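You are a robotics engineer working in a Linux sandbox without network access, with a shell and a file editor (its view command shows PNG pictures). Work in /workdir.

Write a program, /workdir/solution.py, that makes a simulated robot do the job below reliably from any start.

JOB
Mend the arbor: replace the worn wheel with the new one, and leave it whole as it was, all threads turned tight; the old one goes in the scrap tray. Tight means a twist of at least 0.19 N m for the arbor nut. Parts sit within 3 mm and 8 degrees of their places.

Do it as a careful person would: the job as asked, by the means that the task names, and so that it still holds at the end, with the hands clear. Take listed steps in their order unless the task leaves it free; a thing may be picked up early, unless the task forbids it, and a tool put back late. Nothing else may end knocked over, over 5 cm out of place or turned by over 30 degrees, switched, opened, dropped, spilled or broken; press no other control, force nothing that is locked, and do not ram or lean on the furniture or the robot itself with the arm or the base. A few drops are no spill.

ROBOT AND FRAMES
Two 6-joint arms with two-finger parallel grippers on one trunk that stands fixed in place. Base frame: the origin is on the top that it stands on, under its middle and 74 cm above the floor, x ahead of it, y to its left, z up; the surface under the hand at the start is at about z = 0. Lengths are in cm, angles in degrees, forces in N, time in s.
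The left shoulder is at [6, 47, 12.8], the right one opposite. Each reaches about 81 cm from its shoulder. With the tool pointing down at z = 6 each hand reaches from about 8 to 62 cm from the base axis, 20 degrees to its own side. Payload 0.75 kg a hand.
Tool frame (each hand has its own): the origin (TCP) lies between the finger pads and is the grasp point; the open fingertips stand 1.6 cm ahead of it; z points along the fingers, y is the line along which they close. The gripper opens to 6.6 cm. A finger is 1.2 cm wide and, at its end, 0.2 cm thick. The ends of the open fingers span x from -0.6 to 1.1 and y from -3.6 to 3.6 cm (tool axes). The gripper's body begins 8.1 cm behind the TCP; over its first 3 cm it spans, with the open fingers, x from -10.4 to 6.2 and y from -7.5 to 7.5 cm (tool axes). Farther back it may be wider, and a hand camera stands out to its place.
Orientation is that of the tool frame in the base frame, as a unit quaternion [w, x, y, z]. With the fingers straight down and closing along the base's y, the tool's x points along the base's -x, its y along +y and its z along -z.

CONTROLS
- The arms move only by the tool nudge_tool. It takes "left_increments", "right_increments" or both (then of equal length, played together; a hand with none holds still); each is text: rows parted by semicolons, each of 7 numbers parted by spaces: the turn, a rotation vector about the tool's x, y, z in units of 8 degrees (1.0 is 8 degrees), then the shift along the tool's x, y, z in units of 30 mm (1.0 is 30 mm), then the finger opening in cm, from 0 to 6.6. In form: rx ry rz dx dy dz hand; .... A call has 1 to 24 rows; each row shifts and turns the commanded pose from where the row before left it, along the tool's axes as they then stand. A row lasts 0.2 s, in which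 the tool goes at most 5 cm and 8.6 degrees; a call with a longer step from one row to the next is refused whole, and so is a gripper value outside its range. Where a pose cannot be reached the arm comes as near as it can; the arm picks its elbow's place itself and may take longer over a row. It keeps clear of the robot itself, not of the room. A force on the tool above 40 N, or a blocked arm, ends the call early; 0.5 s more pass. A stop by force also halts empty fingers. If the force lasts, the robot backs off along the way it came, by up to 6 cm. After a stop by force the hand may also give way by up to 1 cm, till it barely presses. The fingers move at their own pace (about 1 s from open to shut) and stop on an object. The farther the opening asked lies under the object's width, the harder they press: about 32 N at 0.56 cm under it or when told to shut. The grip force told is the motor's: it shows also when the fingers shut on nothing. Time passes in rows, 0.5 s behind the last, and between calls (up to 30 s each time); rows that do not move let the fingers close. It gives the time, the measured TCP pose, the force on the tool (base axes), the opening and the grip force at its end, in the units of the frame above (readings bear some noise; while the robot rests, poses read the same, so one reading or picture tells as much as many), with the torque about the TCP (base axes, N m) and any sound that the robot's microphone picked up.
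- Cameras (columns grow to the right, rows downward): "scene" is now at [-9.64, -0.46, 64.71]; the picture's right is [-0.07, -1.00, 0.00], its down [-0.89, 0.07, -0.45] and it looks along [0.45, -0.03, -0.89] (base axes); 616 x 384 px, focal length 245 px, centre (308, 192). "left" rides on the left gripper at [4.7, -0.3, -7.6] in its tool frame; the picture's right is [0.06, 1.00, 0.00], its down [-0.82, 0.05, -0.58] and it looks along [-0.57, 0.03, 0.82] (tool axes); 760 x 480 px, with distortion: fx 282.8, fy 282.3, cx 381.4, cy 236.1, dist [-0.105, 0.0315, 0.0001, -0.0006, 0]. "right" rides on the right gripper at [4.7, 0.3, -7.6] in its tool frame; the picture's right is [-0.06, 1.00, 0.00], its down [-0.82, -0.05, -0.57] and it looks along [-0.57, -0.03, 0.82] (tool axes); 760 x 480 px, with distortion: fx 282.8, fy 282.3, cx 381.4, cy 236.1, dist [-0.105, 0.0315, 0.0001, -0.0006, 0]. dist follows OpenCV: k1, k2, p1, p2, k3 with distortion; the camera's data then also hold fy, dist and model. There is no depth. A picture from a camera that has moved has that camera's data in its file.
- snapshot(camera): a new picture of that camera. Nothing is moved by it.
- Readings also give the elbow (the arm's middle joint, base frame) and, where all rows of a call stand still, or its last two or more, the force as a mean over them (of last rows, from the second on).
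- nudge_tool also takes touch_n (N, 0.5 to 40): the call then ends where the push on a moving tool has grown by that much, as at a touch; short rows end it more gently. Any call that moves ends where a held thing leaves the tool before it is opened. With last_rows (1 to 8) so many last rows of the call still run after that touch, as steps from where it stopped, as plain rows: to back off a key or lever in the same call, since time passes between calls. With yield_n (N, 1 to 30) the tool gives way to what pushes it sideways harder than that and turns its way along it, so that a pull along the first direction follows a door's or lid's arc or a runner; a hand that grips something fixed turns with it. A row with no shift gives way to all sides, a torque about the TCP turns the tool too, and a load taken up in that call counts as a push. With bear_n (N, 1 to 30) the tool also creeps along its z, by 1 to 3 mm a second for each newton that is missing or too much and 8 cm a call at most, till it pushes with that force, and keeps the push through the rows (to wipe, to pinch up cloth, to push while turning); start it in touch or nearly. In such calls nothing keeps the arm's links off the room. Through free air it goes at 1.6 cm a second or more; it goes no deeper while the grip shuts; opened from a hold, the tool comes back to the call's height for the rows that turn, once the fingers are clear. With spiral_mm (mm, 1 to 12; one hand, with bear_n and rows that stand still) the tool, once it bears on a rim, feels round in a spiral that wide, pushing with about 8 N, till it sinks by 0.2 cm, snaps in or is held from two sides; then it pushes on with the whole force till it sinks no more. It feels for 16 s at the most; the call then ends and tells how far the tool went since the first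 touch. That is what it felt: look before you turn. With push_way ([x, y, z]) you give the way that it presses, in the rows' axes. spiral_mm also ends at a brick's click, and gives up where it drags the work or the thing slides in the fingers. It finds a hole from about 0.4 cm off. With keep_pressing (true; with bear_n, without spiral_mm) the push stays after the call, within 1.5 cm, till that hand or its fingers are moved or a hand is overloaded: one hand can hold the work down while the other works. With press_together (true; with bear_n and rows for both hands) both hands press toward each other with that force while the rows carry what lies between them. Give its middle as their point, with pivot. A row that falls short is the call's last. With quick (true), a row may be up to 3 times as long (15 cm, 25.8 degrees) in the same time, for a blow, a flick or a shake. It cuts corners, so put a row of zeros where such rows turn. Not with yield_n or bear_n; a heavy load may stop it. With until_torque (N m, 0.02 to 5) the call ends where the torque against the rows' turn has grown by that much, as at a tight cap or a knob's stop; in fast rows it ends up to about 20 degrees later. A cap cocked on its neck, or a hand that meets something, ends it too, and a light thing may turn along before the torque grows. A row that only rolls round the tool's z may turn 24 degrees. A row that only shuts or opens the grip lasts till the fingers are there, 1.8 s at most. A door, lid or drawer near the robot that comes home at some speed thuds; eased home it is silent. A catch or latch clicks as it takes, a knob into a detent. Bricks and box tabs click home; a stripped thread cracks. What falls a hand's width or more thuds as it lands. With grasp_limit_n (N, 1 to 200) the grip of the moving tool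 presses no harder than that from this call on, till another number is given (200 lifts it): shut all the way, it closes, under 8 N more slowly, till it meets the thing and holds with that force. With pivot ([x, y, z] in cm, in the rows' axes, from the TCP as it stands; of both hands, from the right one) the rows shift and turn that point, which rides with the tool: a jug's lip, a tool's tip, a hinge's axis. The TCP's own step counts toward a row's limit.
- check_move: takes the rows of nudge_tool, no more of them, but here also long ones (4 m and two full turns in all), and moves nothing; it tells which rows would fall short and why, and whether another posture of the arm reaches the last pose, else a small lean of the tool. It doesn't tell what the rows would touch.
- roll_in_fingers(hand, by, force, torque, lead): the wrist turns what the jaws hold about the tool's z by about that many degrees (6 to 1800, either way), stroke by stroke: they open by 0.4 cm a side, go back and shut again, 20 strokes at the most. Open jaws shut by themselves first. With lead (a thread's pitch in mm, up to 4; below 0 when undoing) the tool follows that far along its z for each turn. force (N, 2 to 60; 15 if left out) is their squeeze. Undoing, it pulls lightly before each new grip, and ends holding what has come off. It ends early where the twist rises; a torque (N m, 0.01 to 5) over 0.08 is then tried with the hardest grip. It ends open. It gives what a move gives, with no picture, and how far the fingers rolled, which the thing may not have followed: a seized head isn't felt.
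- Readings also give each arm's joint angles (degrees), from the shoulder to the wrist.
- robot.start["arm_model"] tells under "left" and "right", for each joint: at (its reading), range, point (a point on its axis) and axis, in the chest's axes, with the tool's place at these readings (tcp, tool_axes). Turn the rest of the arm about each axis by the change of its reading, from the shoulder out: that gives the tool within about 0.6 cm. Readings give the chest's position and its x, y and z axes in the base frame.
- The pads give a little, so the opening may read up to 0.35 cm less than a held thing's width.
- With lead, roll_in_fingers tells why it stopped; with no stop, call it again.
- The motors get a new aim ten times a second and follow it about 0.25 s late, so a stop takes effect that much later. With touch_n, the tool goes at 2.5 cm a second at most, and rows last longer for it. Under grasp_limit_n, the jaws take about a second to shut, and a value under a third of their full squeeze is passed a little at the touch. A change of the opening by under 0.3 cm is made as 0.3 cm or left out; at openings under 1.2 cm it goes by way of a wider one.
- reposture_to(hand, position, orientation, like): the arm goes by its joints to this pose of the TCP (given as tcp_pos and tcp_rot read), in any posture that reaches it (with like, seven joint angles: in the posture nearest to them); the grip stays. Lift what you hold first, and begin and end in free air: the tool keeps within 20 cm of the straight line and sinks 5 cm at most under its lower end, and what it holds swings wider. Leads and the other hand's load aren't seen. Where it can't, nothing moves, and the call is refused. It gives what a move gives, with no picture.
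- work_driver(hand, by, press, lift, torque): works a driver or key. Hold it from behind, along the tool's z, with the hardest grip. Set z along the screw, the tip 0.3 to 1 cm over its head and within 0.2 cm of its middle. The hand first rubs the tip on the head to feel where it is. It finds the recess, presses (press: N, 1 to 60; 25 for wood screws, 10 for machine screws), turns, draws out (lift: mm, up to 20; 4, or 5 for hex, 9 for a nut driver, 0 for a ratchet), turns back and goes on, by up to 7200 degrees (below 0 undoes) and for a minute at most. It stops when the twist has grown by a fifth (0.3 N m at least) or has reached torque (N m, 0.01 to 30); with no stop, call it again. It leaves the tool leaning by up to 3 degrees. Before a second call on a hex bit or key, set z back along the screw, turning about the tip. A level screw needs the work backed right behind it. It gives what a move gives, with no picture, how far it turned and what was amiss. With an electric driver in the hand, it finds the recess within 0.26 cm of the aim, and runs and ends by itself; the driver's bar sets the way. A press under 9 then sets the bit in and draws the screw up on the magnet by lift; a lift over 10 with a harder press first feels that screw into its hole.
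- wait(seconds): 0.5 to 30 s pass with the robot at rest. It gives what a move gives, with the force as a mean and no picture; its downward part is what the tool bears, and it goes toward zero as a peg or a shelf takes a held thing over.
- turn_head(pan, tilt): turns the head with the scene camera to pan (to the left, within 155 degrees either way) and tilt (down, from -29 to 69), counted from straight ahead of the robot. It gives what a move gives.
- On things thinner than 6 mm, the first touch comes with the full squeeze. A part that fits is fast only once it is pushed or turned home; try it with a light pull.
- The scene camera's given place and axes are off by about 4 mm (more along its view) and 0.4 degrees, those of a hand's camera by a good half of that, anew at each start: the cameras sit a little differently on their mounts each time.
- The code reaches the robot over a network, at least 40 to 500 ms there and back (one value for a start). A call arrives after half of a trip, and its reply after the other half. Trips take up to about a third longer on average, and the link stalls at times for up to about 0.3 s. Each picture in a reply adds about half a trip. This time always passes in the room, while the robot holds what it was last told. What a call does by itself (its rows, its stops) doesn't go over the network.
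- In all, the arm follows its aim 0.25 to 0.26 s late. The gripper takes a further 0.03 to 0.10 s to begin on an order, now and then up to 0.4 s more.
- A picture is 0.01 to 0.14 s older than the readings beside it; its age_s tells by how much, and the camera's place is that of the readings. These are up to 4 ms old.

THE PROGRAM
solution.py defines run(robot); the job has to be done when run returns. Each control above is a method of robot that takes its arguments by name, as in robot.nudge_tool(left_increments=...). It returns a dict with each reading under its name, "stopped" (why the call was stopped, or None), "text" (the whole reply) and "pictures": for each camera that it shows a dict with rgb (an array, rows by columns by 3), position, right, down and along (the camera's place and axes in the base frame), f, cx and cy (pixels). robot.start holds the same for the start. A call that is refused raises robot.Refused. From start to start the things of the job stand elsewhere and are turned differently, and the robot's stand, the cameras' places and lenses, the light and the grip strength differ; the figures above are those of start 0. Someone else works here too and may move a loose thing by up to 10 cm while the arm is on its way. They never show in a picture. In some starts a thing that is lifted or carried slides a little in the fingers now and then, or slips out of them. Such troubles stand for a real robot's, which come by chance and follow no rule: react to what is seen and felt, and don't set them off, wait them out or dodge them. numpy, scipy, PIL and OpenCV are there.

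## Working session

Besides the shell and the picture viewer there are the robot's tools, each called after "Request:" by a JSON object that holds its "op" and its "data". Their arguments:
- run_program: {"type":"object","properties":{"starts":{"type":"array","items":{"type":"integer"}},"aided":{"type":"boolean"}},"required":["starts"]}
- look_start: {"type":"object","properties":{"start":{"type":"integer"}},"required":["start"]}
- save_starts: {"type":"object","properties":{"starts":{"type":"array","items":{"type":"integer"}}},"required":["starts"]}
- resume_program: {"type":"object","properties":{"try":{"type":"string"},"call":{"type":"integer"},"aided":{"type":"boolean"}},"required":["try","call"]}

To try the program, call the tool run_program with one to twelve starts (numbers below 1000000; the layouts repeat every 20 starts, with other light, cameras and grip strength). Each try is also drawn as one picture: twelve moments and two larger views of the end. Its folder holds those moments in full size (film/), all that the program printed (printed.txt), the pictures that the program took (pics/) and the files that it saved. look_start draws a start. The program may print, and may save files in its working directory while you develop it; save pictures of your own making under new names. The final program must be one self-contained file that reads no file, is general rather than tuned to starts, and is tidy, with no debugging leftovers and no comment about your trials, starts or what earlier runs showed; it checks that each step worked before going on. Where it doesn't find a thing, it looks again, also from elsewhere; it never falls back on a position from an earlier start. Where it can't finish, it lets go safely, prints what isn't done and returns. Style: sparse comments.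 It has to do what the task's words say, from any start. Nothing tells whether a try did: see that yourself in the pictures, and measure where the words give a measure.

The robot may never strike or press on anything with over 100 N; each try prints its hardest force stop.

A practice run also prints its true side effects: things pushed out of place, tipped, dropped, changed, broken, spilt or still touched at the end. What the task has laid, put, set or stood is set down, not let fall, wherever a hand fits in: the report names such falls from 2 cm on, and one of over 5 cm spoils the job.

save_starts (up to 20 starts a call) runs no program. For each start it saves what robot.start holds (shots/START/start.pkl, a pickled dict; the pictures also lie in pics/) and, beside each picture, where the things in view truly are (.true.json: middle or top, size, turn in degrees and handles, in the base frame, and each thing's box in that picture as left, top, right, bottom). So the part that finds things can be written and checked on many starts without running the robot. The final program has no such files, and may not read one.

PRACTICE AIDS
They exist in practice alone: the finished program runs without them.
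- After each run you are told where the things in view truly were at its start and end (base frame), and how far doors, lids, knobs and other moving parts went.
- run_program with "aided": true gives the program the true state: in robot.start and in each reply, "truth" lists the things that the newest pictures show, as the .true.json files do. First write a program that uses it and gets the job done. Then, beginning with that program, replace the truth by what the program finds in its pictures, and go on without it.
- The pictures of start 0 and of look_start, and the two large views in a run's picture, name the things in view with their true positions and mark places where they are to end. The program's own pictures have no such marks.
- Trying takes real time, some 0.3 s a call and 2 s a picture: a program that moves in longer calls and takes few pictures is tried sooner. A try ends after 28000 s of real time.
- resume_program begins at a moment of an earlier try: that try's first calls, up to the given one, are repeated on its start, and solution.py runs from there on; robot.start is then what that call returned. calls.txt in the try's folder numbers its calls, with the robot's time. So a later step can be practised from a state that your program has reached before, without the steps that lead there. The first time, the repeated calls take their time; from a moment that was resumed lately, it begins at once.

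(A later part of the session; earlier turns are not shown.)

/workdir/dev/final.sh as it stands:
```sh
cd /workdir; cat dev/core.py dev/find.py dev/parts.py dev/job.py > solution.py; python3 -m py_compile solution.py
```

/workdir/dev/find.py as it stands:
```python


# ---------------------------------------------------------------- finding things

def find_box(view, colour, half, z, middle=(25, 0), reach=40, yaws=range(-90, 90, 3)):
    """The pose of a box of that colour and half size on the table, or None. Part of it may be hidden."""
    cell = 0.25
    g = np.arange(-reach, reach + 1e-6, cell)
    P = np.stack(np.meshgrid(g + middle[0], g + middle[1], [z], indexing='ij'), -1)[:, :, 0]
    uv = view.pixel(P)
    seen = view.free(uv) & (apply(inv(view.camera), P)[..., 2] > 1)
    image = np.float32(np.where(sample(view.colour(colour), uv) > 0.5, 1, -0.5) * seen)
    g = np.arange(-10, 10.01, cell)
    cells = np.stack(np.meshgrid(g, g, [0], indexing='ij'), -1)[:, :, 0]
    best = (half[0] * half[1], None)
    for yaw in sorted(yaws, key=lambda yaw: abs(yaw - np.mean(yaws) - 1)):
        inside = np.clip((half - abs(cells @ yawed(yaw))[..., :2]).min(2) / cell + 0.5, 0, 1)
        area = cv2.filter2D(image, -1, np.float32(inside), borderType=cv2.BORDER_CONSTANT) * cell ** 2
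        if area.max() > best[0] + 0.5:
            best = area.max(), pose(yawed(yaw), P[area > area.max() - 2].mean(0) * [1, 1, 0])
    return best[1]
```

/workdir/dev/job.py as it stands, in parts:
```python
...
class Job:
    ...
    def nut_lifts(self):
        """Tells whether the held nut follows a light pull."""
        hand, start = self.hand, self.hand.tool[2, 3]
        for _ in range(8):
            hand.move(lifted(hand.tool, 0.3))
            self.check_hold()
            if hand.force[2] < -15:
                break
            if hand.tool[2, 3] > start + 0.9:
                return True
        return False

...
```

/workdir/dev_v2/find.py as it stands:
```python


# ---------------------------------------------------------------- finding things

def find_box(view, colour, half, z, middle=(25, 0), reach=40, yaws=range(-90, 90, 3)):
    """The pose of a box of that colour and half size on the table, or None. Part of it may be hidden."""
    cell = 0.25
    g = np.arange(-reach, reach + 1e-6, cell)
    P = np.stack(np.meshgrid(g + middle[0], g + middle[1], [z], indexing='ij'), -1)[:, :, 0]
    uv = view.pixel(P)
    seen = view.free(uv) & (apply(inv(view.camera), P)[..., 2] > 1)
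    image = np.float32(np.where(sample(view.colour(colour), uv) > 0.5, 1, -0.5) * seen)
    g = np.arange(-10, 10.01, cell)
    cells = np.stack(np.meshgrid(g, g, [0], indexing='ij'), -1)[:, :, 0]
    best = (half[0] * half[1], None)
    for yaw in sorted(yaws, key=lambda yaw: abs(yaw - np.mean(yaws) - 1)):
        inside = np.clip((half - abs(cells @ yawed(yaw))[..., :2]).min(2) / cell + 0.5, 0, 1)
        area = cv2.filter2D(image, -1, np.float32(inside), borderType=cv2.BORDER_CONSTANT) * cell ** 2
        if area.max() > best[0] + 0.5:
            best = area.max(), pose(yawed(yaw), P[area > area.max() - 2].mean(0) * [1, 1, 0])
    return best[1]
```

View /workdir/runs/032_start118/film.png

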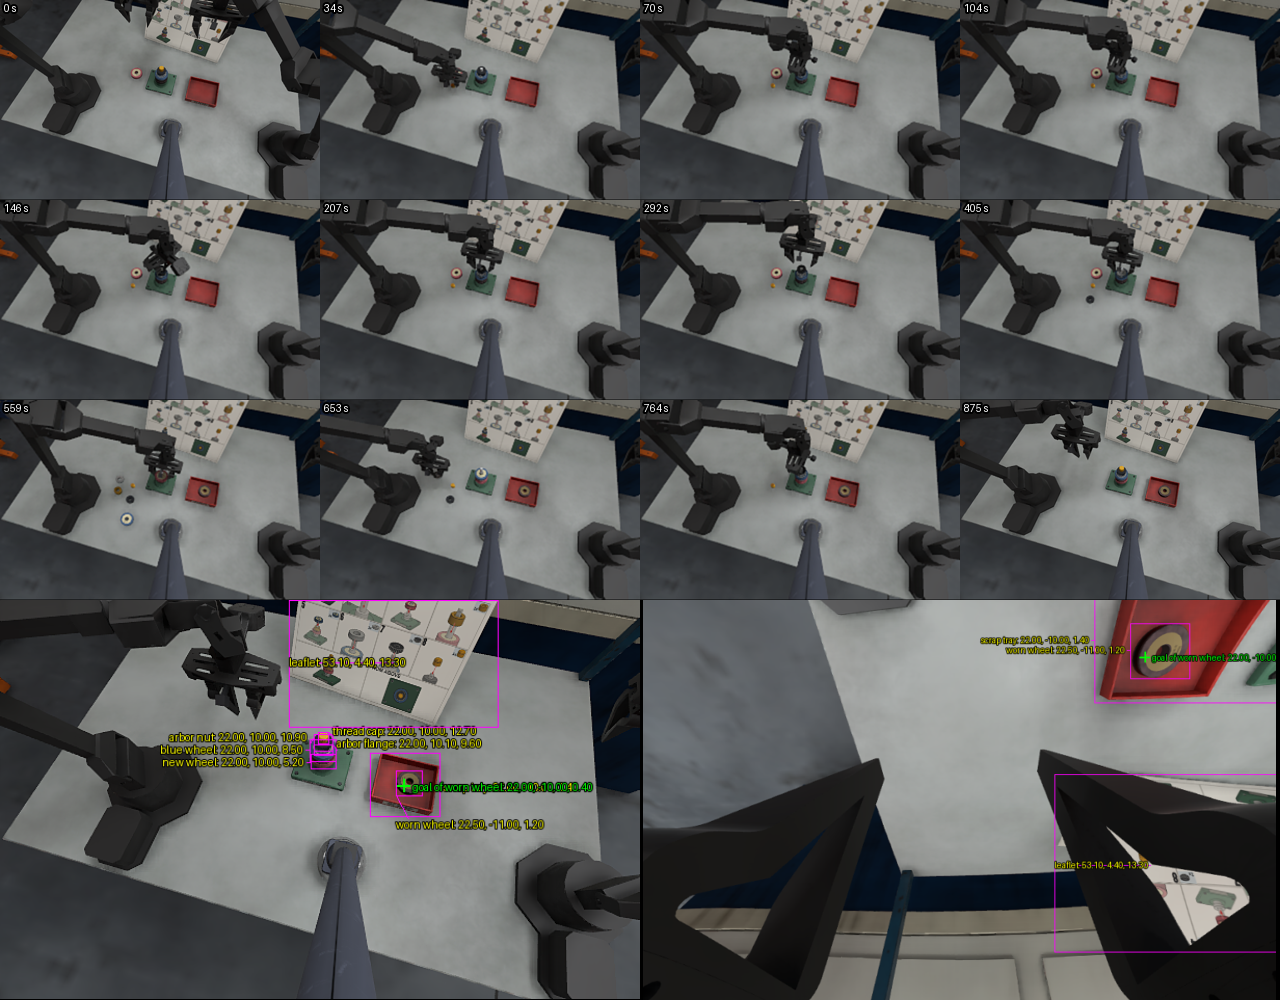

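```bash
cd /workdir; ls runs/032_start118/pics | grep png | tr '\n' ' '; echo; grep -n snapshot runs/032_start118/calls.txt | awk '{printf "%s@%s ", $1,$2}'; echo; sed -n 300,452p dev/job.py
```

```text
000_left.png 000_right.png 000_scene.png 002_scene.png 004_left.png 005_left.png 008_left.png 010_left.png 012_left.png 015_left.png 017_left.png 026_left.png 033_left.png 036_left.png 153_left.png 156_left.png 158_left.png 178_left.png 180_left.png 182_left.png 198_left.png 200_left.png 202_left.png 216_left.png 218_left.png 220_left.png 236_left.png 238_left.png 240_left.png 265_left.png 267_left.png 269_left.png 286_left.png 288_left.png 290_left.png 315_left.png 321_left.png 323_left.png 338_left.png 344_left.png 347_left.png 358_left.png 365_left.png 367_left.png 382_left.png 388_left.png 390_left.png 405_left.png 407_left.png 412_left.png 415_left.png 417_left.png 424_left.png 438_left.png 440_left.png 442_left.png 449_left.png 461_left.png 463_left.png 465_left.png 475_left.png 486_left.png 488_left.png 490_left.png 492_left.png 494_left.png 502_left.png 510_left.png 512_left.png 514_left.png 522_left.png 620_left.png 622_left.png 624_left.png 633_left.png 647_left.png 
2:2@3.6 4:4@6.5 5:5@7.0 7:7@9.4 9:9@11.7 11:11@13.6 13:13@16.0 15:15@17.4 22:22@28.9 28:28@39.4 30:30@40.9 126:126@194.3 128:128@196.5 130:130@197.9 148:148@223.0 150:150@225.1 152:152@226.5 166:166@246.1 168:168@248.2 170:170@249.6 183:183@267.6 185:185@269.6 187:187@271.1 201:201@292.4 203:203@294.5 205:205@295.9 228:228@326.0 230:230@328.5 232:232@329.9 248:248@352.4 250:250@354.4 252:252@355.9 275:275@384.8 281:281@395.3 283:283@396.9 297:297@415.8 303:303@426.8 305:305@428.4 316:316@445.5 322:322@456.6 324:324@458.4 338:338@479.2 344:344@490.5 346:346@492.5 360:360@513.3 362:362@516.6 367:367@524.0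 369:369@529.8 371:371@532.2 378:378@542.6 391:391@565.0 393:393@569.9 395:395@572.4 402:402@583.9 413:413@599.4 415:415@603.8 417:417@606.2 426:426@619.4 437:437@634.1 439:439@638.5 441:441@640.8 443:443@643.7 445:445@646.0 452:452@656.9 460:460@667.9 462:462@672.0 464:464@674.2 472:472@686.5 566:566@839.4 568:568@842.8 570:570@845.0 578:578@856.7 592:592@871.4 
            self.tumbled.add(part)
        raise Trouble('the %s is not found where it can be taken' % part.name)

    # ------------------------------------------------------------ taking

    def close_on(self, part, grasp=pose(DOWN, PAD + HOLD * UP)):
        span = span_of(part, grasp)
        self.hand.grip(span - 0.8)
        if abs(self.hand.width - span + 0.1) > 0.35:
            raise Miss('the fingers did not close on the %s' % part.name)
        self.part, self.grasp = part, grasp

    def tips_clear(self, tool, opening, by):
        """The pose, lifted till the fingertips stand so far over the floor."""
        tips = apply(tool, [(x, y, TIP) for x in (-0.6, 1.1) for y in (-opening / 2 - 0.3, 0, opening / 2 + 0.3)])
        return lifted(tool, max(0, (self.floor(tips) + by - tips[:, 2]).max()))

    def grasp_pose(self, part, yaw, lean):
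        """The tool's pose for taking a loose part. On a tilted part, the yaw is set square to its axis."""
        T = self.loose[part]
        if not lies_flat(T):
            sector = 90 if on_rim(T) else 180
            yaw += (bearing(T[:3, 2]) - yaw + sector / 2) % sector - sector / 2
        foot = part.rests_at(T)
        tool = over(self.place_of(part), self.place_of(part)[2], yaw, lean) @ shift(0, 0, -1)
        return self.tips_clear(tool, opening_for(part), HOLD - TIP + foot[2] - self.floor(foot[None])[0])

    def best_grasp(self, part):
        """The yaw and lean that leave the most room and best serve to set the part right, or None."""
        points, choices = hand_points(opening_for(part)), []
        T = self.loose[part]
        for yaw in range(-165, 166, 15) if lies_flat(T) else bearing(T[:3, 2]) + np.arange(0, 360, 90 if on_rim(T) else 180):
            for lean in (0, 12, 24, 31, LEANS[1], -12, -24):
                tool = self.grasp_pose(part, yaw, lean)
                grasp = inv(tool) @ T
                slant = slant_of(part, grasp)
                gaps = self.gaps(apply(tool, points), part)
                cost = (np.maximum(2 - gaps, 0) ** 2).sum() / 3 + 10 * np.maximum(-gaps, 0).sum()
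                cost += 10 * max(apply(grasp, part.middle)[2] - TIP, 0) + abs(lean) / 60 + abs(yaw_of(tool)) / 200
                cost += abs(slant + righting_lean(part, slant)) / 30 + (abs(slant) > 8)
                cost += 0.4 * sum(abs(yaw_of(tool) - y) < 25 and lean == l for y, l in self.tried_ways)
                choices.append((cost, yaw_of(tool), lean))
        for cost, yaw, lean in sorted(choices):
            tool = self.grasp_pose(part, yaw, lean)
            if cost < 20 and all(map(self.hand.reaches, (tool, tool @ shift(0, 0, -7), lifted(tool, 10)))):
                return yaw, lean
        return None

    def hover(self, part, target, room):
        """The pose back along the fingers at which they stand so far clear of the loose part."""
        return target @ shift(0, 0, apply(inv(target) @ self.loose[part], part.corners)[:, 2].min() - TIP - room)

    def approach(self, part):
        """Hovers over a loose part, following it if it has moved. Gives the yaw and lean for taking it, or None."""
        rechecked = False
        for _ in range(6):
            way = self.best_grasp(part)
            if way is None:
                return None
            for close, room, slack in ((False, 5.5, 1.5), (True, 1.2, 0.8)):
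                place, axis = self.place_of(part), self.loose[part][:3, 2]
                above = self.hover(part, self.grasp_pose(part, *way), room)
                edge_on = by_faces(inv(above) @ self.loose[part])
                # Seen edge-on a part is hard to know, so it is then looked at from aside.
                if edge_on and not close:
                    above = above @ shift(0, np.copysign(10, above[:3, 1] @ (self.hand.points[0] - place)), 0)
                self.travel(above)
                if edge_on and close:
                    return way
                view = self.look()
                if self.refresh(view, part):
                    if not close and self.remap(view, [p for p in self.loose if p is not part]):
                        break
                else:
                    found = self.spot(view, part, place, 13)
                    if found:
                        self.loose[part] = found[0]
                    elif close and not rechecked:
                        rechecked = True
                        break
                    elif part in self.tumbled or not close:
                        self.tried_ways.append(way)
                        return None
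                alike = axis @ self.loose[part][:3, 2]
                if np.linalg.norm(self.place_of(part) - place) > slack or (alike if part.one_way else abs(alike)) < 0.96:
                    break
            else:
                return way
        return None

    def pick(self, part):
        hand, near = self.hand, self.place_of(part) if part in self.loose else self.axis + (0, 14, 0)
        hand.opening = opening_for(part)
        way = part in self.loose and self.approach(part) or self.search(part, near)
        self.tried_ways.append(way)
        target = self.grasp_pose(part, *way)
        hand.settle(self.hover(part, target, 0.7), 0.08)
        if all(hand.move(target, step=0.4, touch_n=touch) for touch in (12, 15, 18)):
            if apply(inv(target), hand.tool[:3, 3])[2] < -0.6:
                raise Miss('the fingers came down on the %s' % part.name)
            hand.move(lifted(hand.tool, 0.15))
        self.close_on(part, in_fingers(part, inv(hand.tool) @ self.loose[part]))
        del self.loose[part]
        self.tried_ways = []
        hand.move(lifted(target, 3.5), step=1)
        self.check_hold()

    def holds_well(self):
        middle = apply(self.grasp, self.part.middle)
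        return abs(slant_of(self.part, self.grasp)) < 10 and abs(middle[0] - PAD[0]) < 0.9 and 0 < middle[2] < 2

    def fetch(self, part):
        """Picks a loose part up, setting it down and taking it anew till it is held the right way up."""
        for _ in range(7):
            self.pick(part)
            if part in self.tumbled:
                self.look()
            if self.holds_well():
                self.tumbled.discard(part)
                return
            self.park()
        raise Trouble('the %s can not be set right' % part.name)

    def reach_down(self, part, z):
        """Brings the open fingers down around a part on the shaft."""
        hand = self.hand
        hand.opening = opening_for(part)
        self.travel(over(self.axis, max(16.5, z + part.height + 2.6)))
        self.sight_arbor()
        hand.move(over(self.axis, z + part.height + 2.6))
        self.sight_arbor()
        hand.settle(over(self.axis, z + part.height + 2.3), 0.08)
        for touch in (15, 20):
            hand.move(over(self.axis, z + HOLD), step=0.5, touch_n=touch)
            if hand.tool[2, 3] < z + HOLD + 0.7:
                hand.settle(over(self.axis, z + HOLD), 0.08)
                return
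        raise Miss('the fingers came down on the %s' % part.name)

    def draw_off(self, force):
        """Lifts the held part off the shaft."""
        hand, part = self.hand, self.part
        for _ in range(4):
            stopped = hand.move(over(self.axis, SHAFT_TOP + 1.3 + HOLD, yaw_of(hand.tool)), step=0.7, touch_n=force)
            self.check_hold()
            if not stopped or hand.tool[2, 3] > SHAFT_TOP + 0.8 + HOLD:
                self.stack.remove(part)
                self.raised.pop(part, None)
                return
        raise Miss('the %s sticks on the shaft' % part.name)

    def regrip_nut(self, z, yaw):
        hand = self.hand
```

```bash
cd /workdir; python3 - <<'EOF'
import cv2,numpy as np
n=['036','153','158','178','182','198','216','236','265','286','290','315']
ims=[]
for k in n:
    im=cv2.imread('runs/032_start118/pics/%s_left.png'%k)[40:340,230:530]
    im=cv2.resize(im,(400,400),interpolation=cv2.INTER_CUBIC)
    im=(255*(im/255.)**0.6).astype(np.uint8)
    cv2.putText(im,k,(5,22),0,0.8,(0,255,255),2);ims.append(im)
cv2.imwrite('/tmp/s118.png',np.vstack([np.hstack(ims[i:i+4]) for i in (0,4,8)]))
EOF
sed -n 108,275p runs/032_start118/calls.txt | awk '{printf "%s:%s%s ", $1,$2,($4=="snapshot"?"S":"")}'
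```

```text
108:166.1 109:167.0 110:168.8 111:171.6 112:172.7 113:175.4 114:176.3 115:177.3 116:178.3 117:180.1 118:182.8 119:183.8 120:184.7 121:185.6 122:187.7 123:189.4 124:190.4 125:194.1 126:194.3S 127:196.2 128:196.5S 129:197.7 130:197.9S 131:199.1 132:200.0 133:201.8 134:202.7 135:203.7 136:204.6 137:205.5 138:206.4 139:207.4 140:209.4 141:210.3 142:212.1 143:215.4 144:216.3 145:217.7 146:219.0 147:222.8 148:223.0S 149:224.9 150:225.1S 151:226.3 152:226.5S 153:227.7 154:228.6 155:229.6 156:231.3 157:232.2 158:233.2 159:234.1 160:236.0 161:237.8 162:240.5 163:241.8 164:243.4 165:245.9 166:246.1S 167:248.0 168:248.2S 169:249.4 170:249.6S 171:250.8 172:252.4 173:253.3 174:254.3 175:255.2 176:257.1 177:258.1 178:259.7 179:262.3 180:263.7 181:265.0 182:267.3 183:267.6S 184:269.4 185:269.6S 186:270.9 187:271.1S 188:272.3 189:273.3 190:275.0 191:275.9 192:277.9 193:278.8 194:279.7 195:280.6 196:282.5 197:285.9 198:287.2 199:288.6 200:292.1 201:292.4S 202:294.3 203:294.5S 204:295.7 205:295.9S 206:297.1 207:298.0 208:298.9 209:300.9 210:301.8 211:302.7 212:303.7 213:304.6 214:305.6 215:306.5 216:308.4 217:309.4 218:311.2 219:313.9 220:314.9 221:315.8 222:316.7 223:317.6 224:319.6 225:320.9 226:322.0 227:325.8 228:326.0S 229:328.3 230:328.5S 231:329.7 232:329.9S 233:331.1 234:332.7 235:333.6 236:334.5 237:335.4 238:336.4 239:338.3 240:339.2 241:340.1 242:341.2 243:343.0 244:345.7 245:347.0 246:348.4 247:352.1 248:352.4S 249:354.2 250:354.4S 251:355.6 252:355.9S 253:357.0 254:358.0 255:358.9 256:359.8 257:360.8 258:362.6 259:363.5 260:364.4 261:365.4 262:367.3 263:368.3 264:369.2 265:370.2 266:372.0 267:374.7 268:375.6 269:376.6 270:377.5 271:378.4 272:379.3 273:380.8 274:384.6 275:384.8S 
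```

View /tmp/s118.png

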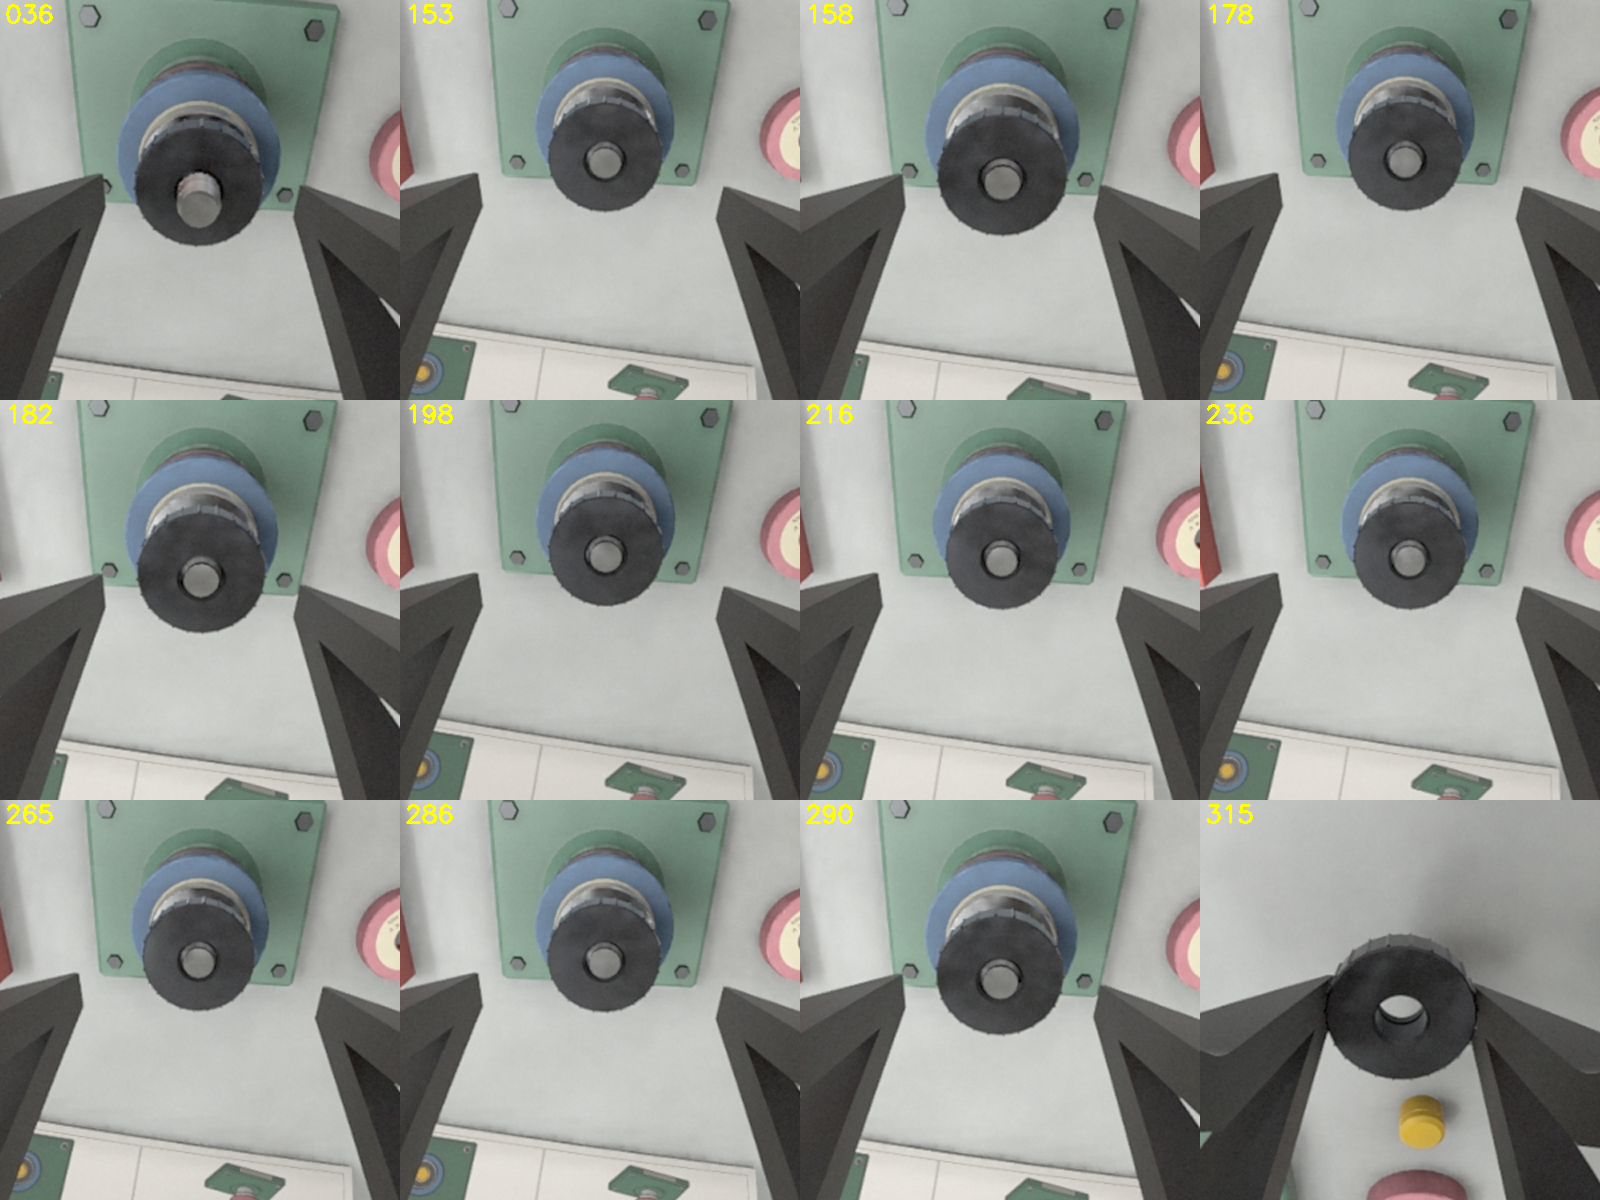

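```bash
cd /workdir; sed -n 545,566p runs/032_start118/calls.txt | awk '{printf "%s:%s%s ", $1,$2,($4=="snapshot"?"S":"")}'; cat > solution.py <<'EOF'
def run(robot):
    def show(t, r):
        print(t, r['left_tcp_pos'], 'q7', r['left_joint angles'][6], 'F', r['left_contact_force'], 'T', r['left_torque'], 'w', r['left_width'], 'g', r['left_grip_force'])
    def nut():
        r = robot.snapshot(camera='left')
        print([t for t in r.get('truth', []) if 'nut' in t['name']])
    show('start', robot.start)
    nut()
    for i in range(5):
        show('turn', robot.nudge_tool(left_increments='0 0 0.25 0 0 0 2.98; 0 0 0 0 0 0 2.98; 0 0 0 0 0 0 2.98'))
    nut()
    show('open', robot.nudge_tool(left_increments='0 0 0 0 0 0 5.28'))
    for i in range(3):
        show('free turn', robot.nudge_tool(left_increments='0 0 0.25 0 0 0 5.28; 0 0 0 0 0 0 5.28; 0 0 0 0 0 0 5.28'))
    nut()
EOF
```

```text
545:809.0 546:811.7 547:812.6 548:813.6 549:814.5 550:816.3 551:820.0 552:821.2 553:823.9 554:824.8 555:825.8 556:826.7 557:828.3 558:830.2 559:831.6 560:832.9 561:834.2 562:835.5 563:836.7 564:837.8 565:839.1 566:839.4S 
```

Request:
{"op": "resume_program", "data": {"try": "032_start118", "call": 562, "aided": true}}

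```text
start 118: the program ran to its end; ended at 849 s after 12 calls; force stops 0; side effects: none; picture: runs/033_start118/film.png
truly, at the start (base frame, cm): new wheel middle [23.5, 23.3, 0.8], turned -46.0 degrees; blue wheel middle [22.0, 10.0, 8.5], turned -90.0 degrees; arbor flange middle [22.0, 10.0, 9.6], turned -90.0 degrees; arbor nut middle [22.0, 10.0, 10.9], turned -90.0 degrees; thread cap middle [22.0, 10.0, 12.7], turned -90.0 degrees; worn wheel middle [22.0, 10.0, 5.2], turned -90.0 degrees; scrap tray top [22.0, -10.0, 0.4], turned -90.0 degrees; scrap tray middle [22.0, -10.0, 1.4], turned -90.0 degrees; leaflet middle [53.1, 4.4, 13.3], turned -98.0 degrees
truly, at the end (base frame, cm): new wheel middle [22.0, 10.0, 5.2], turned -45.0 degrees; blue wheel middle [22.0, 10.0, 8.5], turned -91.0 degrees; arbor flange middle [22.0, 10.1, 9.6], turned -91.0 degrees; arbor nut middle [22.0, 10.0, 10.9], turned 26.0 degrees; thread cap middle [16.5, 22.8, 0.8], turned -90.0 degrees; worn wheel middle [22.5, -11.0, 1.2], turned 180.0 degrees; scrap tray top [22.0, -10.0, 0.4], turned -90.0 degrees; scrap tray middle [22.0, -10.0, 1.4], turned -90.0 degrees; leaflet middle [53.1, 4.4, 13.3], turned -98.0 degrees
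start [22.58, 10.61, 12.38] q7 85.8 F [0.7, -2.9, 0.9] T [0.45, 0.25, 0.5] w 3.66 g 31.2
[{'name': 'arbor nut', 'centre': [22.0, 10.0, 10.9], 'size': [3.8, 3.6, 1.5], 'yaw': 26.0, 'tilt': 0, 'foot_top_z': [10.2, 11.7]}]
turn [22.6, 10.6, 12.37] q7 84.0 F [1.5, -4.3, 3.1] T [0.22, 0.18, 0.56] w 3.69 g 31.6
turn [22.65, 10.63, 12.36] q7 82.3 F [0.5, -2.1, -2.7] T [0.28, 0.19, 0.54] w 3.69 g 31.9
turn [22.71, 10.6, 12.36] q7 79.8 F [0.3, -1.7, -0.3] T [0.29, 0.05, 0.46] w 3.71 g 33.0
turn [22.7, 10.58, 12.36] q7 77.4 F [1.8, -3.0, 0.2] T [0.09, -0.03, 0.41] w 3.72 g 32.2
turn [22.74, 10.57, 12.36] q7 75.6 F [2.2, -4.6, -0.2] T [0.32, 0.21, 0.44] w 3.72 g 32.4
[{'name': 'arbor nut', 'centre': [22.0, 10.0, 10.9], 'size': [3.8, 3.6, 1.5], 'yaw': 26.0, 'tilt': 0, 'foot_top_z': [10.2, 11.7]}]
open [22.73, 10.57, 12.36] q7 75.6 F [0.0, 0.3, -1.2] T [-0.08, -0.11, 0.0] w 5.32 g 0.1
free turn [22.71, 10.56, 12.36] q7 73.8 F [-0.5, 0.1, 0.4] T [-0.14, -0.16, 0.02] w 5.32 g 0.0
free turn [22.68, 10.61, 12.36] q7 71.9 F [-1.0, 2.0, -1.5] T [-0.17, -0.19, -0.02] w 5.32 g 0.0
free turn [22.62, 10.54, 12.35] q7 69.8 F [2.2, -4.5, 1.5] T [0.18, 0.03, -0.02] w 5.32 g 0.0
[{'name': 'arbor nut', 'centre': [22.0, 10.0, 10.9], 'size': [3.8, 3.6, 1.5], 'yaw': 26.0, 'tilt': 0, 'foot_top_z': [10.2, 11.7]}]
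```

```bash
cd /workdir; cat > solution.py <<'EOF'
def run(robot):
    print('\n'.join(l for l in robot.start['text'].split('\n') if not l.startswith(('right', 'chest', 'head'))))
    r = robot.snapshot(camera='left')
    print([t for t in r.get('truth', []) if 'nut' in t['name']])
EOF
```

```text
(no output)
```

Request:
{"op": "resume_program", "data": {"try": "032_start118", "call": 144, "aided": true}}

```text
start 118: the program ran to its end; ended at 217 s after 1 calls; force stops 0; side effects: ws nut is still touched; picture: runs/034_start118/film.png
truly, at the start (base frame, cm): new wheel middle [23.5, 23.3, 0.8], turned -46.0 degrees; blue wheel middle [22.0, 10.0, 8.5], turned -90.0 degrees; arbor flange middle [22.0, 10.0, 9.6], turned -90.0 degrees; arbor nut middle [22.0, 10.0, 10.9], turned -90.0 degrees; thread cap middle [22.0, 10.0, 12.7], turned -90.0 degrees; worn wheel middle [22.0, 10.0, 5.2], turned -90.0 degrees; scrap tray top [22.0, -10.0, 0.4], turned -90.0 degrees; scrap tray middle [22.0, -10.0, 1.4], turned -90.0 degrees; leaflet middle [53.1, 4.4, 13.3], turned -98.0 degrees
truly, at the end (base frame, cm): new wheel middle [23.5, 23.3, 0.8], turned -46.0 degrees; blue wheel middle [22.0, 10.0, 8.5], turned -90.0 degrees; arbor flange middle [22.0, 10.0, 9.6], turned -90.0 degrees; arbor nut middle [22.0, 10.0, 12.0], turned -70.0 degrees; thread cap middle [16.5, 22.8, 0.8], turned -90.0 degrees; worn wheel middle [22.0, 10.0, 5.2], turned -90.0 degrees; scrap tray top [22.0, -10.0, 0.4], turned -90.0 degrees; scrap tray middle [22.0, -10.0, 1.4], turned -90.0 degrees; leaflet middle [53.1, 4.4, 13.3], turned -98.0 degrees
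time: 216.3
left_tcp_pos: [22.47, 12.34, 13.29]
left_tcp_rot: [0.007, -0.68, 0.733, 0.04]
left_contact_force: [-3.4, 15.6, -0.6]
left_torque: [0.25, 0.08, -0.63]
left_width: 3.15
left_grip_force: 7.0
left_joint angles: [64.3, 10.0, 0.0, 95.7, 0.6, 78.9, 149.7]
left_elbow: [10.81, 36.99, 41.31]
left joints allow a turn about the tool's z of: [330.0, -20.0]
[{'name': 'arbor nut', 'centre': [22.0, 10.0, 12.0], 'size': [3.8, 3.6, 1.5], 'yaw': -70.0, 'tilt': 0, 'foot_top_z': [11.2, 12.7]}]
```

Request:
{"op": "resume_program", "data": {"try": "032_start118", "call": 145, "aided": true}}

```text
start 118: the program ran to its end; ended at 218 s after 1 calls; force stops 0; side effects: none; picture: runs/035_start118/film.png
truly, at the start (base frame, cm): new wheel middle [23.5, 23.3, 0.8], turned -46.0 degrees; blue wheel middle [22.0, 10.0, 8.5], turned -90.0 degrees; arbor flange middle [22.0, 10.0, 9.6], turned -90.0 degrees; arbor nut middle [22.0, 10.0, 10.9], turned -90.0 degrees; thread cap middle [22.0, 10.0, 12.7], turned -90.0 degrees; worn wheel middle [22.0, 10.0, 5.2], turned -90.0 degrees; scrap tray top [22.0, -10.0, 0.4], turned -90.0 degrees; scrap tray middle [22.0, -10.0, 1.4], turned -90.0 degrees; leaflet middle [53.1, 4.4, 13.3], turned -98.0 degrees
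truly, at the end (base frame, cm): new wheel middle [23.5, 23.3, 0.8], turned -46.0 degrees; blue wheel middle [22.0, 10.0, 8.5], turned -90.0 degrees; arbor flange middle [22.0, 10.0, 9.6], turned -90.0 degrees; arbor nut middle [22.0, 10.0, 12.0], turned -70.0 degrees; thread cap middle [16.5, 22.8, 0.8], turned -90.0 degrees; worn wheel middle [22.0, 10.0, 5.2], turned -90.0 degrees; scrap tray top [22.0, -10.0, 0.4], turned -90.0 degrees; scrap tray middle [22.0, -10.0, 1.4], turned -90.0 degrees; leaflet middle [53.1, 4.4, 13.3], turned -98.0 degrees
time: 217.7
left_tcp_pos: [22.31, 11.01, 13.81]
left_tcp_rot: [-0.004, -0.702, 0.712, 0.014]
left_contact_force: [1.1, -2.0, -2.2]
left_mean force: [0.52, 6.41, -3.62]
left_torque: [0.28, 0.05, -0.04]
left_width: 6.6
left_grip_force: 0.0
left_joint angles: [65.1, 9.8, 0.0, 94.8, 1.1, 76.7, 154.0]
left_elbow: [10.61, 37.01, 41.39]
left joints allow a turn about the tool's z of: [330.0, -20.0]
[{'name': 'arbor nut', 'centre': [22.0, 10.0, 12.0], 'size': [3.8, 3.6, 1.5], 'yaw': -70.0, 'tilt': 0, 'foot_top_z': [11.2, 12.7]}]
```

Request:
{"op": "resume_program", "data": {"try": "032_start118", "call": 163, "aided": true}}

```text
start 118: the program ran to its end; ended at 242 s after 1 calls; force stops 0; side effects: none; picture: runs/036_start118/film.png
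truly, at the start (base frame, cm): new wheel middle [23.5, 23.3, 0.8], turned -46.0 degrees; blue wheel middle [22.0, 10.0, 8.5], turned -90.0 degrees; arbor flange middle [22.0, 10.0, 9.6], turned -90.0 degrees; arbor nut middle [22.0, 10.0, 10.9], turned -90.0 degrees; thread cap middle [22.0, 10.0, 12.7], turned -90.0 degrees; worn wheel middle [22.0, 10.0, 5.2], turned -90.0 degrees; scrap tray top [22.0, -10.0, 0.4], turned -90.0 degrees; scrap tray middle [22.0, -10.0, 1.4], turned -90.0 degrees; leaflet middle [53.1, 4.4, 13.3], turned -98.0 degrees
truly, at the end (base frame, cm): new wheel middle [23.5, 23.3, 0.8], turned -46.0 degrees; blue wheel middle [22.0, 10.0, 8.5], turned -90.0 degrees; arbor flange middle [22.0, 10.0, 9.6], turned -90.0 degrees; arbor nut middle [22.0, 10.0, 12.0], turned -80.0 degrees; thread cap middle [16.5, 22.8, 0.8], turned -90.0 degrees; worn wheel middle [22.0, 10.0, 5.2], turned -90.0 degrees; scrap tray top [22.0, -10.0, 0.4], turned -90.0 degrees; scrap tray middle [22.0, -10.0, 1.4], turned -90.0 degrees; leaflet middle [53.1, 4.4, 13.3], turned -98.0 degrees
time: 241.8
left_tcp_pos: [20.45, 9.52, 13.32]
left_tcp_rot: [-0.022, -0.392, 0.92, 0.007]
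left_contact_force: [-0.2, 0.4, 0.5]
left_mean force: [-0.77, 1.62, -0.88]
left_torque: [0.03, -0.07, -0.02]
left_width: 6.6
left_grip_force: 0.0
left_joint angles: [67.7, 10.8, 0.0, 94.5, 2.6, 75.4, 113.2]
left_elbow: [10.41, 36.41, 41.19]
left joints allow a turn about the tool's z of: [280.0, -60.0]
[{'name': 'arbor nut', 'centre': [22.0, 10.0, 12.0], 'size': [3.8, 3.6, 1.5], 'yaw': -80.0, 'tilt': 0, 'foot_top_z': [11.2, 12.7]}]
```

```bash
cd /workdir; cat > solution.py <<'EOF'
def run(robot):
    def show(t, r):
        print(t, r['left_tcp_pos'], 'q7', r['left_joint angles'][6], 'F', r['left_contact_force'], 'Tz', r['left_torque'][2], 'w', r['left_width'], 'g', r['left_grip_force'], r['stopped'] or '')
    def nut():
        r = robot.snapshot(camera='left')
        print('   nut', [(t['centre'], t['yaw'], t['tilt']) for t in r.get('truth', []) if 'nut' in t['name']])
    show('start', robot.start)
    nut()
    for i in range(6):
        show('undo 8', robot.nudge_tool(left_increments='0 0 -1 0 0 0 2.98; 0 0 0 0 0 0 2.98'))
        if i % 2: nut()
    show('back 3', robot.nudge_tool(left_increments='0 0 0.4 0 0 0 2.98'))
    for i in range(6):
        show('lift .3', robot.nudge_tool(left_increments='0 0 0 0 0 -0.1 2.98'))
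        if i % 2: nut()
EOF
```

```text
(no output)
```

Request:
{"op": "resume_program", "data": {"try": "032_start118", "call": 142, "aided": true}}

```text
start 118: the program ran to its end; ended at 228 s after 20 calls; force stops 0; side effects: ws nut is still touched; picture: runs/037_start118/film.png
truly, at the start (base frame, cm): new wheel middle [23.5, 23.3, 0.8], turned -46.0 degrees; blue wheel middle [22.0, 10.0, 8.5], turned -90.0 degrees; arbor flange middle [22.0, 10.0, 9.6], turned -90.0 degrees; arbor nut middle [22.0, 10.0, 10.9], turned -90.0 degrees; thread cap middle [22.0, 10.0, 12.7], turned -90.0 degrees; worn wheel middle [22.0, 10.0, 5.2], turned -90.0 degrees; scrap tray top [22.0, -10.0, 0.4], turned -90.0 degrees; scrap tray middle [22.0, -10.0, 1.4], turned -90.0 degrees; leaflet middle [53.1, 4.4, 13.3], turned -98.0 degrees
truly, at the end (base frame, cm): new wheel middle [23.5, 23.3, 0.8], turned -46.0 degrees; blue wheel middle [22.0, 10.0, 8.5], turned -90.0 degrees; arbor flange middle [22.0, 10.0, 9.6], turned -90.0 degrees; arbor nut middle [22.0, 10.1, 13.1], turned -57.0 degrees; thread cap middle [16.5, 22.8, 0.8], turned -90.0 degrees; worn wheel middle [22.0, 10.0, 5.2], turned -90.0 degrees; scrap tray top [22.0, -10.0, 0.4], turned -90.0 degrees; scrap tray middle [22.0, -10.0, 1.4], turned -90.0 degrees; leaflet middle [53.1, 4.4, 13.3], turned -98.0 degrees
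start [22.05, 10.25, 13.53] q7 -56.4 F [-3.1, 5.4, 0.9] Tz -0.02 w 3.71 g 32.7 
   nut [([22.0, 10.0, 12.0], -71.0, 0)]
undo 8 [22.06, 10.21, 13.53] q7 -50.0 F [-2.1, 4.1, 0.2] Tz -0.26 w 3.7 g 32.2 
undo 8 [22.12, 10.15, 13.51] q7 -40.1 F [-3.7, 7.7, -0.1] Tz 0.06 w 3.6 g 28.8 
   nut [([22.0, 10.0, 12.0], -70.0, 0)]
undo 8 [22.13, 10.12, 13.51] q7 -36.0 F [-2.7, 7.3, -0.7] Tz -0.61 w 3.56 g 27.7 
undo 8 [22.12, 9.94, 13.52] q7 -28.9 F [2.2, -1.3, 0.1] Tz -0.71 w 3.64 g 29.8 
   nut [([22.0, 10.0, 12.0], -70.0, 0)]
undo 8 [22.24, 9.78, 13.53] q7 -17.0 F [2.4, -6.0, 0.2] Tz -0.07 w 3.69 g 31.6 
undo 8 [22.35, 9.79, 13.59] q7 -8.6 F [1.6, -2.3, -0.1] Tz 0.0 w 3.69 g 31.9 
   nut [([22.0, 10.0, 12.0], -55.0, 1)]
back 3 [22.33, 9.78, 13.6] q7 -11.1 F [1.5, -3.0, 0.6] Tz -0.02 w 3.69 g 31.3 
lift .3 [22.33, 9.79, 13.6] q7 -11.1 F [3.2, -7.0, -3.0] Tz 0.02 w 3.69 g 32.0 
lift .3 [22.31, 9.82, 13.74] q7 -11.3 F [2.2, -6.2, -7.5] Tz -0.02 w 3.69 g 31.3 
   nut [([22.0, 10.1, 12.2], -58.0, 0)]
lift .3 [22.33, 9.83, 13.9] q7 -11.3 F [3.6, -7.9, -7.2] Tz 0.03 w 3.69 g 31.7 
lift .3 [22.34, 9.83, 14.15] q7 -11.4 F [1.6, -4.3, -6.5] Tz 0.01 w 3.69 g 32.2 
   nut [([22.0, 10.1, 12.6], -57.0, 0)]
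lift .3 [22.32, 9.86, 14.49] q7 -11.4 F [1.3, -3.8, -6.9] Tz -0.06 w 3.69 g 31.8 
lift .3 [22.34, 9.86, 14.67] q7 -11.4 F [1.9, -4.1, -7.0] Tz -0.02 w 3.69 g 31.5 
   nut [([22.0, 10.1, 13.1], -57.0, 0)]
```

```bash
cd /workdir; python3 - <<'EOF'
s=open('solution.py').read()
a=s.index("    for i in range(6):\n        show('undo");b=s.index("    for i in range(6):\n        show('lift")
open('solution.py','w').write(s[:a]+s[b:].replace('range(6)','range(8)'))
EOF
for d in runs/028_start5[4-7] runs/030_start7[01]; do echo $d; awk '/STEP 2 /,/STEP 3 /' $d/debug.txt | grep -E 'close_on|nut_lifts|undo_nut|>>' | tail -5 | cut -c1-170; done; grep -h 'nut_lifts' runs/0[23]*/debug.txt | awk '{print $3}' | sort | uniq -c
```

```text
runs/028_start54
    close_on nut #106 t146 [-0.12 -0.09 13.06] z [0.2 0.6] yaw -126 F [-3.  10.4  0.3] T [-0.19, -0.03, -0.05] w 3.68 g 32.6
    close_on nut #112 t156 [-0.11 -0.04 13.26] z [-0.1 -0.1] yaw -125 F [ 1.4 -4.1 -0.1] T [0.08, 0.12, 0.03] w 3.64 g 32.6
    nut_lifts  -> True #117 t162 [-0.05  0.04 14.54] z [-0.4 -0.2] yaw 85 F [ 1.2 -3.9 -6.4] T [-0.25, -0.07, -0.01] w 3.56 g 29.6
    undo_nut  #117 t162 [-0.05  0.04 14.54] z [-0.4 -0.2] yaw 85 F [ 1.2 -3.9 -6.4] T [-0.25, -0.07, -0.01] w 3.56 g 29.6
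      >> #122 stopped in row 7 (left hand): touch
runs/028_start55
    close_on nut #108 t162 [-0.05 -0.01 13.09] z [-0.2  0.1] yaw -125 F [-2.   1.  -3.9] T [-0.22, -0.18, -0.02] w 3.62 g 32.1
    close_on nut #115 t173 [ 0.03  0.05 13.18] z [0.1 0.5] yaw -125 F [ 1.6 -4.2 -0.7] T [0.19, 0.1, 0.02] w 3.65 g 32.2
    nut_lifts  -> True #120 t179 [ 0.   -0.06 14.33] z [-0.2  0.5] yaw 85 F [ 1.1 -2.1 -6.9] T [-0.19, -0.09, -0.05] w 3.65 g 32.4
    undo_nut  #120 t179 [ 0.   -0.06 14.33] z [-0.2  0.5] yaw 85 F [ 1.1 -2.1 -6.9] T [-0.19, -0.09, -0.05] w 3.65 g 32.4
      >> #125 stopped in row 7 (left hand): touch
runs/028_start56
    close_on nut #109 t164 [-0.13 -0.15 13.16] z [-0.3  0. ] yaw -125 F [ 1.1 -4.9 -0.8] T [0.2, 0.12, -0.06] w 3.56 g 32.7
    close_on nut #116 t175 [ 0.02 -0.05 13.21] z [-0.6 -0.1] yaw -125 F [ 0.5 -2.5  0.3] T [0.22, 0.03, 0.05] w 3.66 g 32.2
    nut_lifts  -> True #122 t182 [ 0.02  0.02 14.47] z [-0.7  0.2] yaw 85 F [ 0.6 -1.3 -6.2] T [-0.17, -0.16, -0.03] w 3.66 g 31.8
    undo_nut  #122 t182 [ 0.02  0.02 14.47] z [-0.7  0.2] yaw 85 F [ 0.6 -1.3 -6.2] T [-0.17, -0.16, -0.03] w 3.66 g 31.8
      >> #127 stopped in row 7 (left hand): touch
runs/028_start57
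    close_on nut #112 t179 [ 0.    0.09 12.92] z [-0.1  0.5] yaw -125 F [ 3.5 -9.5 -0.5] T [0.17, 0.1, -0.07] w 3.71 g 32.4
    close_on nut #119 t191 [-0.05 -0.07 13.19] z [0.  0.3] yaw -125 F [ 3.1 -8.4  2.4] T [0.2, 0.06, -0.04] w 3.71 g 32.6
    nut_lifts  -> True #125 t199 [ 0.02 -0.02 14.39] z [0.  0.6] yaw 85 F [ 1.3  0.7 -5.7] T [-0.2, -0.03, 0.02] w 3.71 g 32.8
    undo_nut  #125 t199 [ 0.02 -0.02 14.39] z [0.  0.6] yaw 85 F [ 1.3  0.7 -5.7] T [-0.2, -0.03, 0.02] w 3.71 g 32.8
      >> #130 stopped in row 8 (left hand): touch
runs/030_start70
    close_on nut #118 t168 [ 0.07  0.09 12.87] z [0.2 0.5] yaw -125 F [ 0.9 -1.8 -0.7] T [0.11, 0.02, 0.0] w 3.68 g 32.4
    close_on nut #125 t179 [ 0.    0.07 13.1 ] z [-0.5  0. ] yaw -125 F [-0.6  0.5  0.5] T [0.08, -0.06, -0.01] w 3.71 g 32.4
    nut_lifts  -> True #131 t186 [ 0.01 -0.03 14.56] z [-0.5  0.2] yaw 85 F [ 1.  -1.3 -5.2] T [-0.2, -0.02, 0.02] w 3.71 g 32.4
    undo_nut  #131 t186 [ 0.01 -0.03 14.56] z [-0.5  0.2] yaw 85 F [ 1.  -1.3 -5.2] T [-0.2, -0.02, 0.02] w 3.71 g 32.4
      >> #136 stopped in row 8 (left hand): touch
runs/030_start71
    close_on nut #119 t189 [ 0.05  0.05 13.01] z [-0.5  0.2] yaw -125 F [ 0.   1.9 -1. ] T [-0.15, -0.28, 0.05] w 3.69 g 32.3
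    close_on nut #126 t201 [-0.01 -0.05 13.18] z [-0.1 -0.1] yaw -125 F [ 1.4 -2.2  0.1] T [0.1, -0.03, -0.03] w 3.63 g 32.1
    nut_lifts  -> True #131 t208 [ 0.06  0.08 14.44] z [-0.5  0.4] yaw 85 F [ 0.4 -1.1 -5.4] T [-0.18, -0.09, -0.01] w 3.55 g 30.0
    undo_nut  #131 t208 [ 0.06  0.08 14.44] z [-0.5  0.4] yaw 85 F [ 0.4 -1.1 -5.4] T [-0.18, -0.09, -0.01] w 3.55 g 30.0
      >> #136 stopped in row 7 (left hand): touch
     36 False
     53 True
```

Request:
{"op": "resume_program", "data": {"try": "032_start118", "call": 142, "aided": true}}

```text
start 118: the program ran to its end; ended at 221 s after 13 calls; force stops 0; side effects: ws nut is still touched; picture: runs/038_start118/film.png
truly, at the start (base frame, cm): new wheel middle [23.5, 23.3, 0.8], turned -46.0 degrees; blue wheel middle [22.0, 10.0, 8.5], turned -90.0 degrees; arbor flange middle [22.0, 10.0, 9.6], turned -90.0 degrees; arbor nut middle [22.0, 10.0, 10.9], turned -90.0 degrees; thread cap middle [22.0, 10.0, 12.7], turned -90.0 degrees; worn wheel middle [22.0, 10.0, 5.2], turned -90.0 degrees; scrap tray top [22.0, -10.0, 0.4], turned -90.0 degrees; scrap tray middle [22.0, -10.0, 1.4], turned -90.0 degrees; leaflet middle [53.1, 4.4, 13.3], turned -98.0 degrees
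truly, at the end (base frame, cm): new wheel middle [23.5, 23.3, 0.8], turned -46.0 degrees; blue wheel middle [22.0, 10.0, 8.5], turned -90.0 degrees; arbor flange middle [22.0, 10.0, 9.6], turned -90.0 degrees; arbor nut middle [22.1, 9.9, 13.4], turned -70.0 degrees; thread cap middle [16.5, 22.8, 0.8], turned -90.0 degrees; worn wheel middle [22.0, 10.0, 5.2], turned -90.0 degrees; scrap tray top [22.0, -10.0, 0.4], turned -90.0 degrees; scrap tray middle [22.0, -10.0, 1.4], turned -90.0 degrees; leaflet middle [53.1, 4.4, 13.3], turned -98.0 degrees
start [22.05, 10.25, 13.53] q7 -56.4 F [-3.1, 5.4, 0.9] Tz -0.02 w 3.71 g 32.7 
   nut [([22.0, 10.0, 12.0], -71.0, 0)]
lift .3 [22.06, 10.25, 13.53] q7 -56.4 F [-4.5, 8.6, -4.5] Tz -0.01 w 3.71 g 33.2 
lift .3 [22.1, 10.22, 13.75] q7 -56.2 F [-3.4, 4.6, -3.8] Tz 0.02 w 3.71 g 32.6 
   nut [([22.1, 9.9, 12.2], -71.0, 0)]
lift .3 [22.12, 10.22, 13.93] q7 -56.1 F [-2.4, 4.9, -5.0] Tz 0.01 w 3.71 g 32.7 
lift .3 [22.13, 10.22, 14.14] q7 -56.1 F [-1.9, 4.4, -4.1] Tz 0.01 w 3.71 g 32.6 
   nut [([22.1, 10.0, 12.6], -70.0, 0)]
lift .3 [22.12, 10.2, 14.43] q7 -56.1 F [-2.3, 3.2, -5.4] Tz 0.03 w 3.71 g 32.8 
lift .3 [22.14, 10.23, 14.64] q7 -56.1 F [-1.5, 2.0, -6.1] Tz 0.03 w 3.71 g 32.2 
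   nut [([22.1, 10.0, 13.1], -70.0, 1)]
lift .3 [22.12, 10.21, 14.87] q7 -56.0 F [-1.2, 2.6, -5.2] Tz 0.03 w 3.71 g 32.7 
lift .3 [22.12, 10.2, 14.98] q7 -56.0 F [1.5, -1.6, -4.6] Tz 0.01 w 3.71 g 33.0 
   nut [([22.1, 9.9, 13.4], -70.0, 1)]
```

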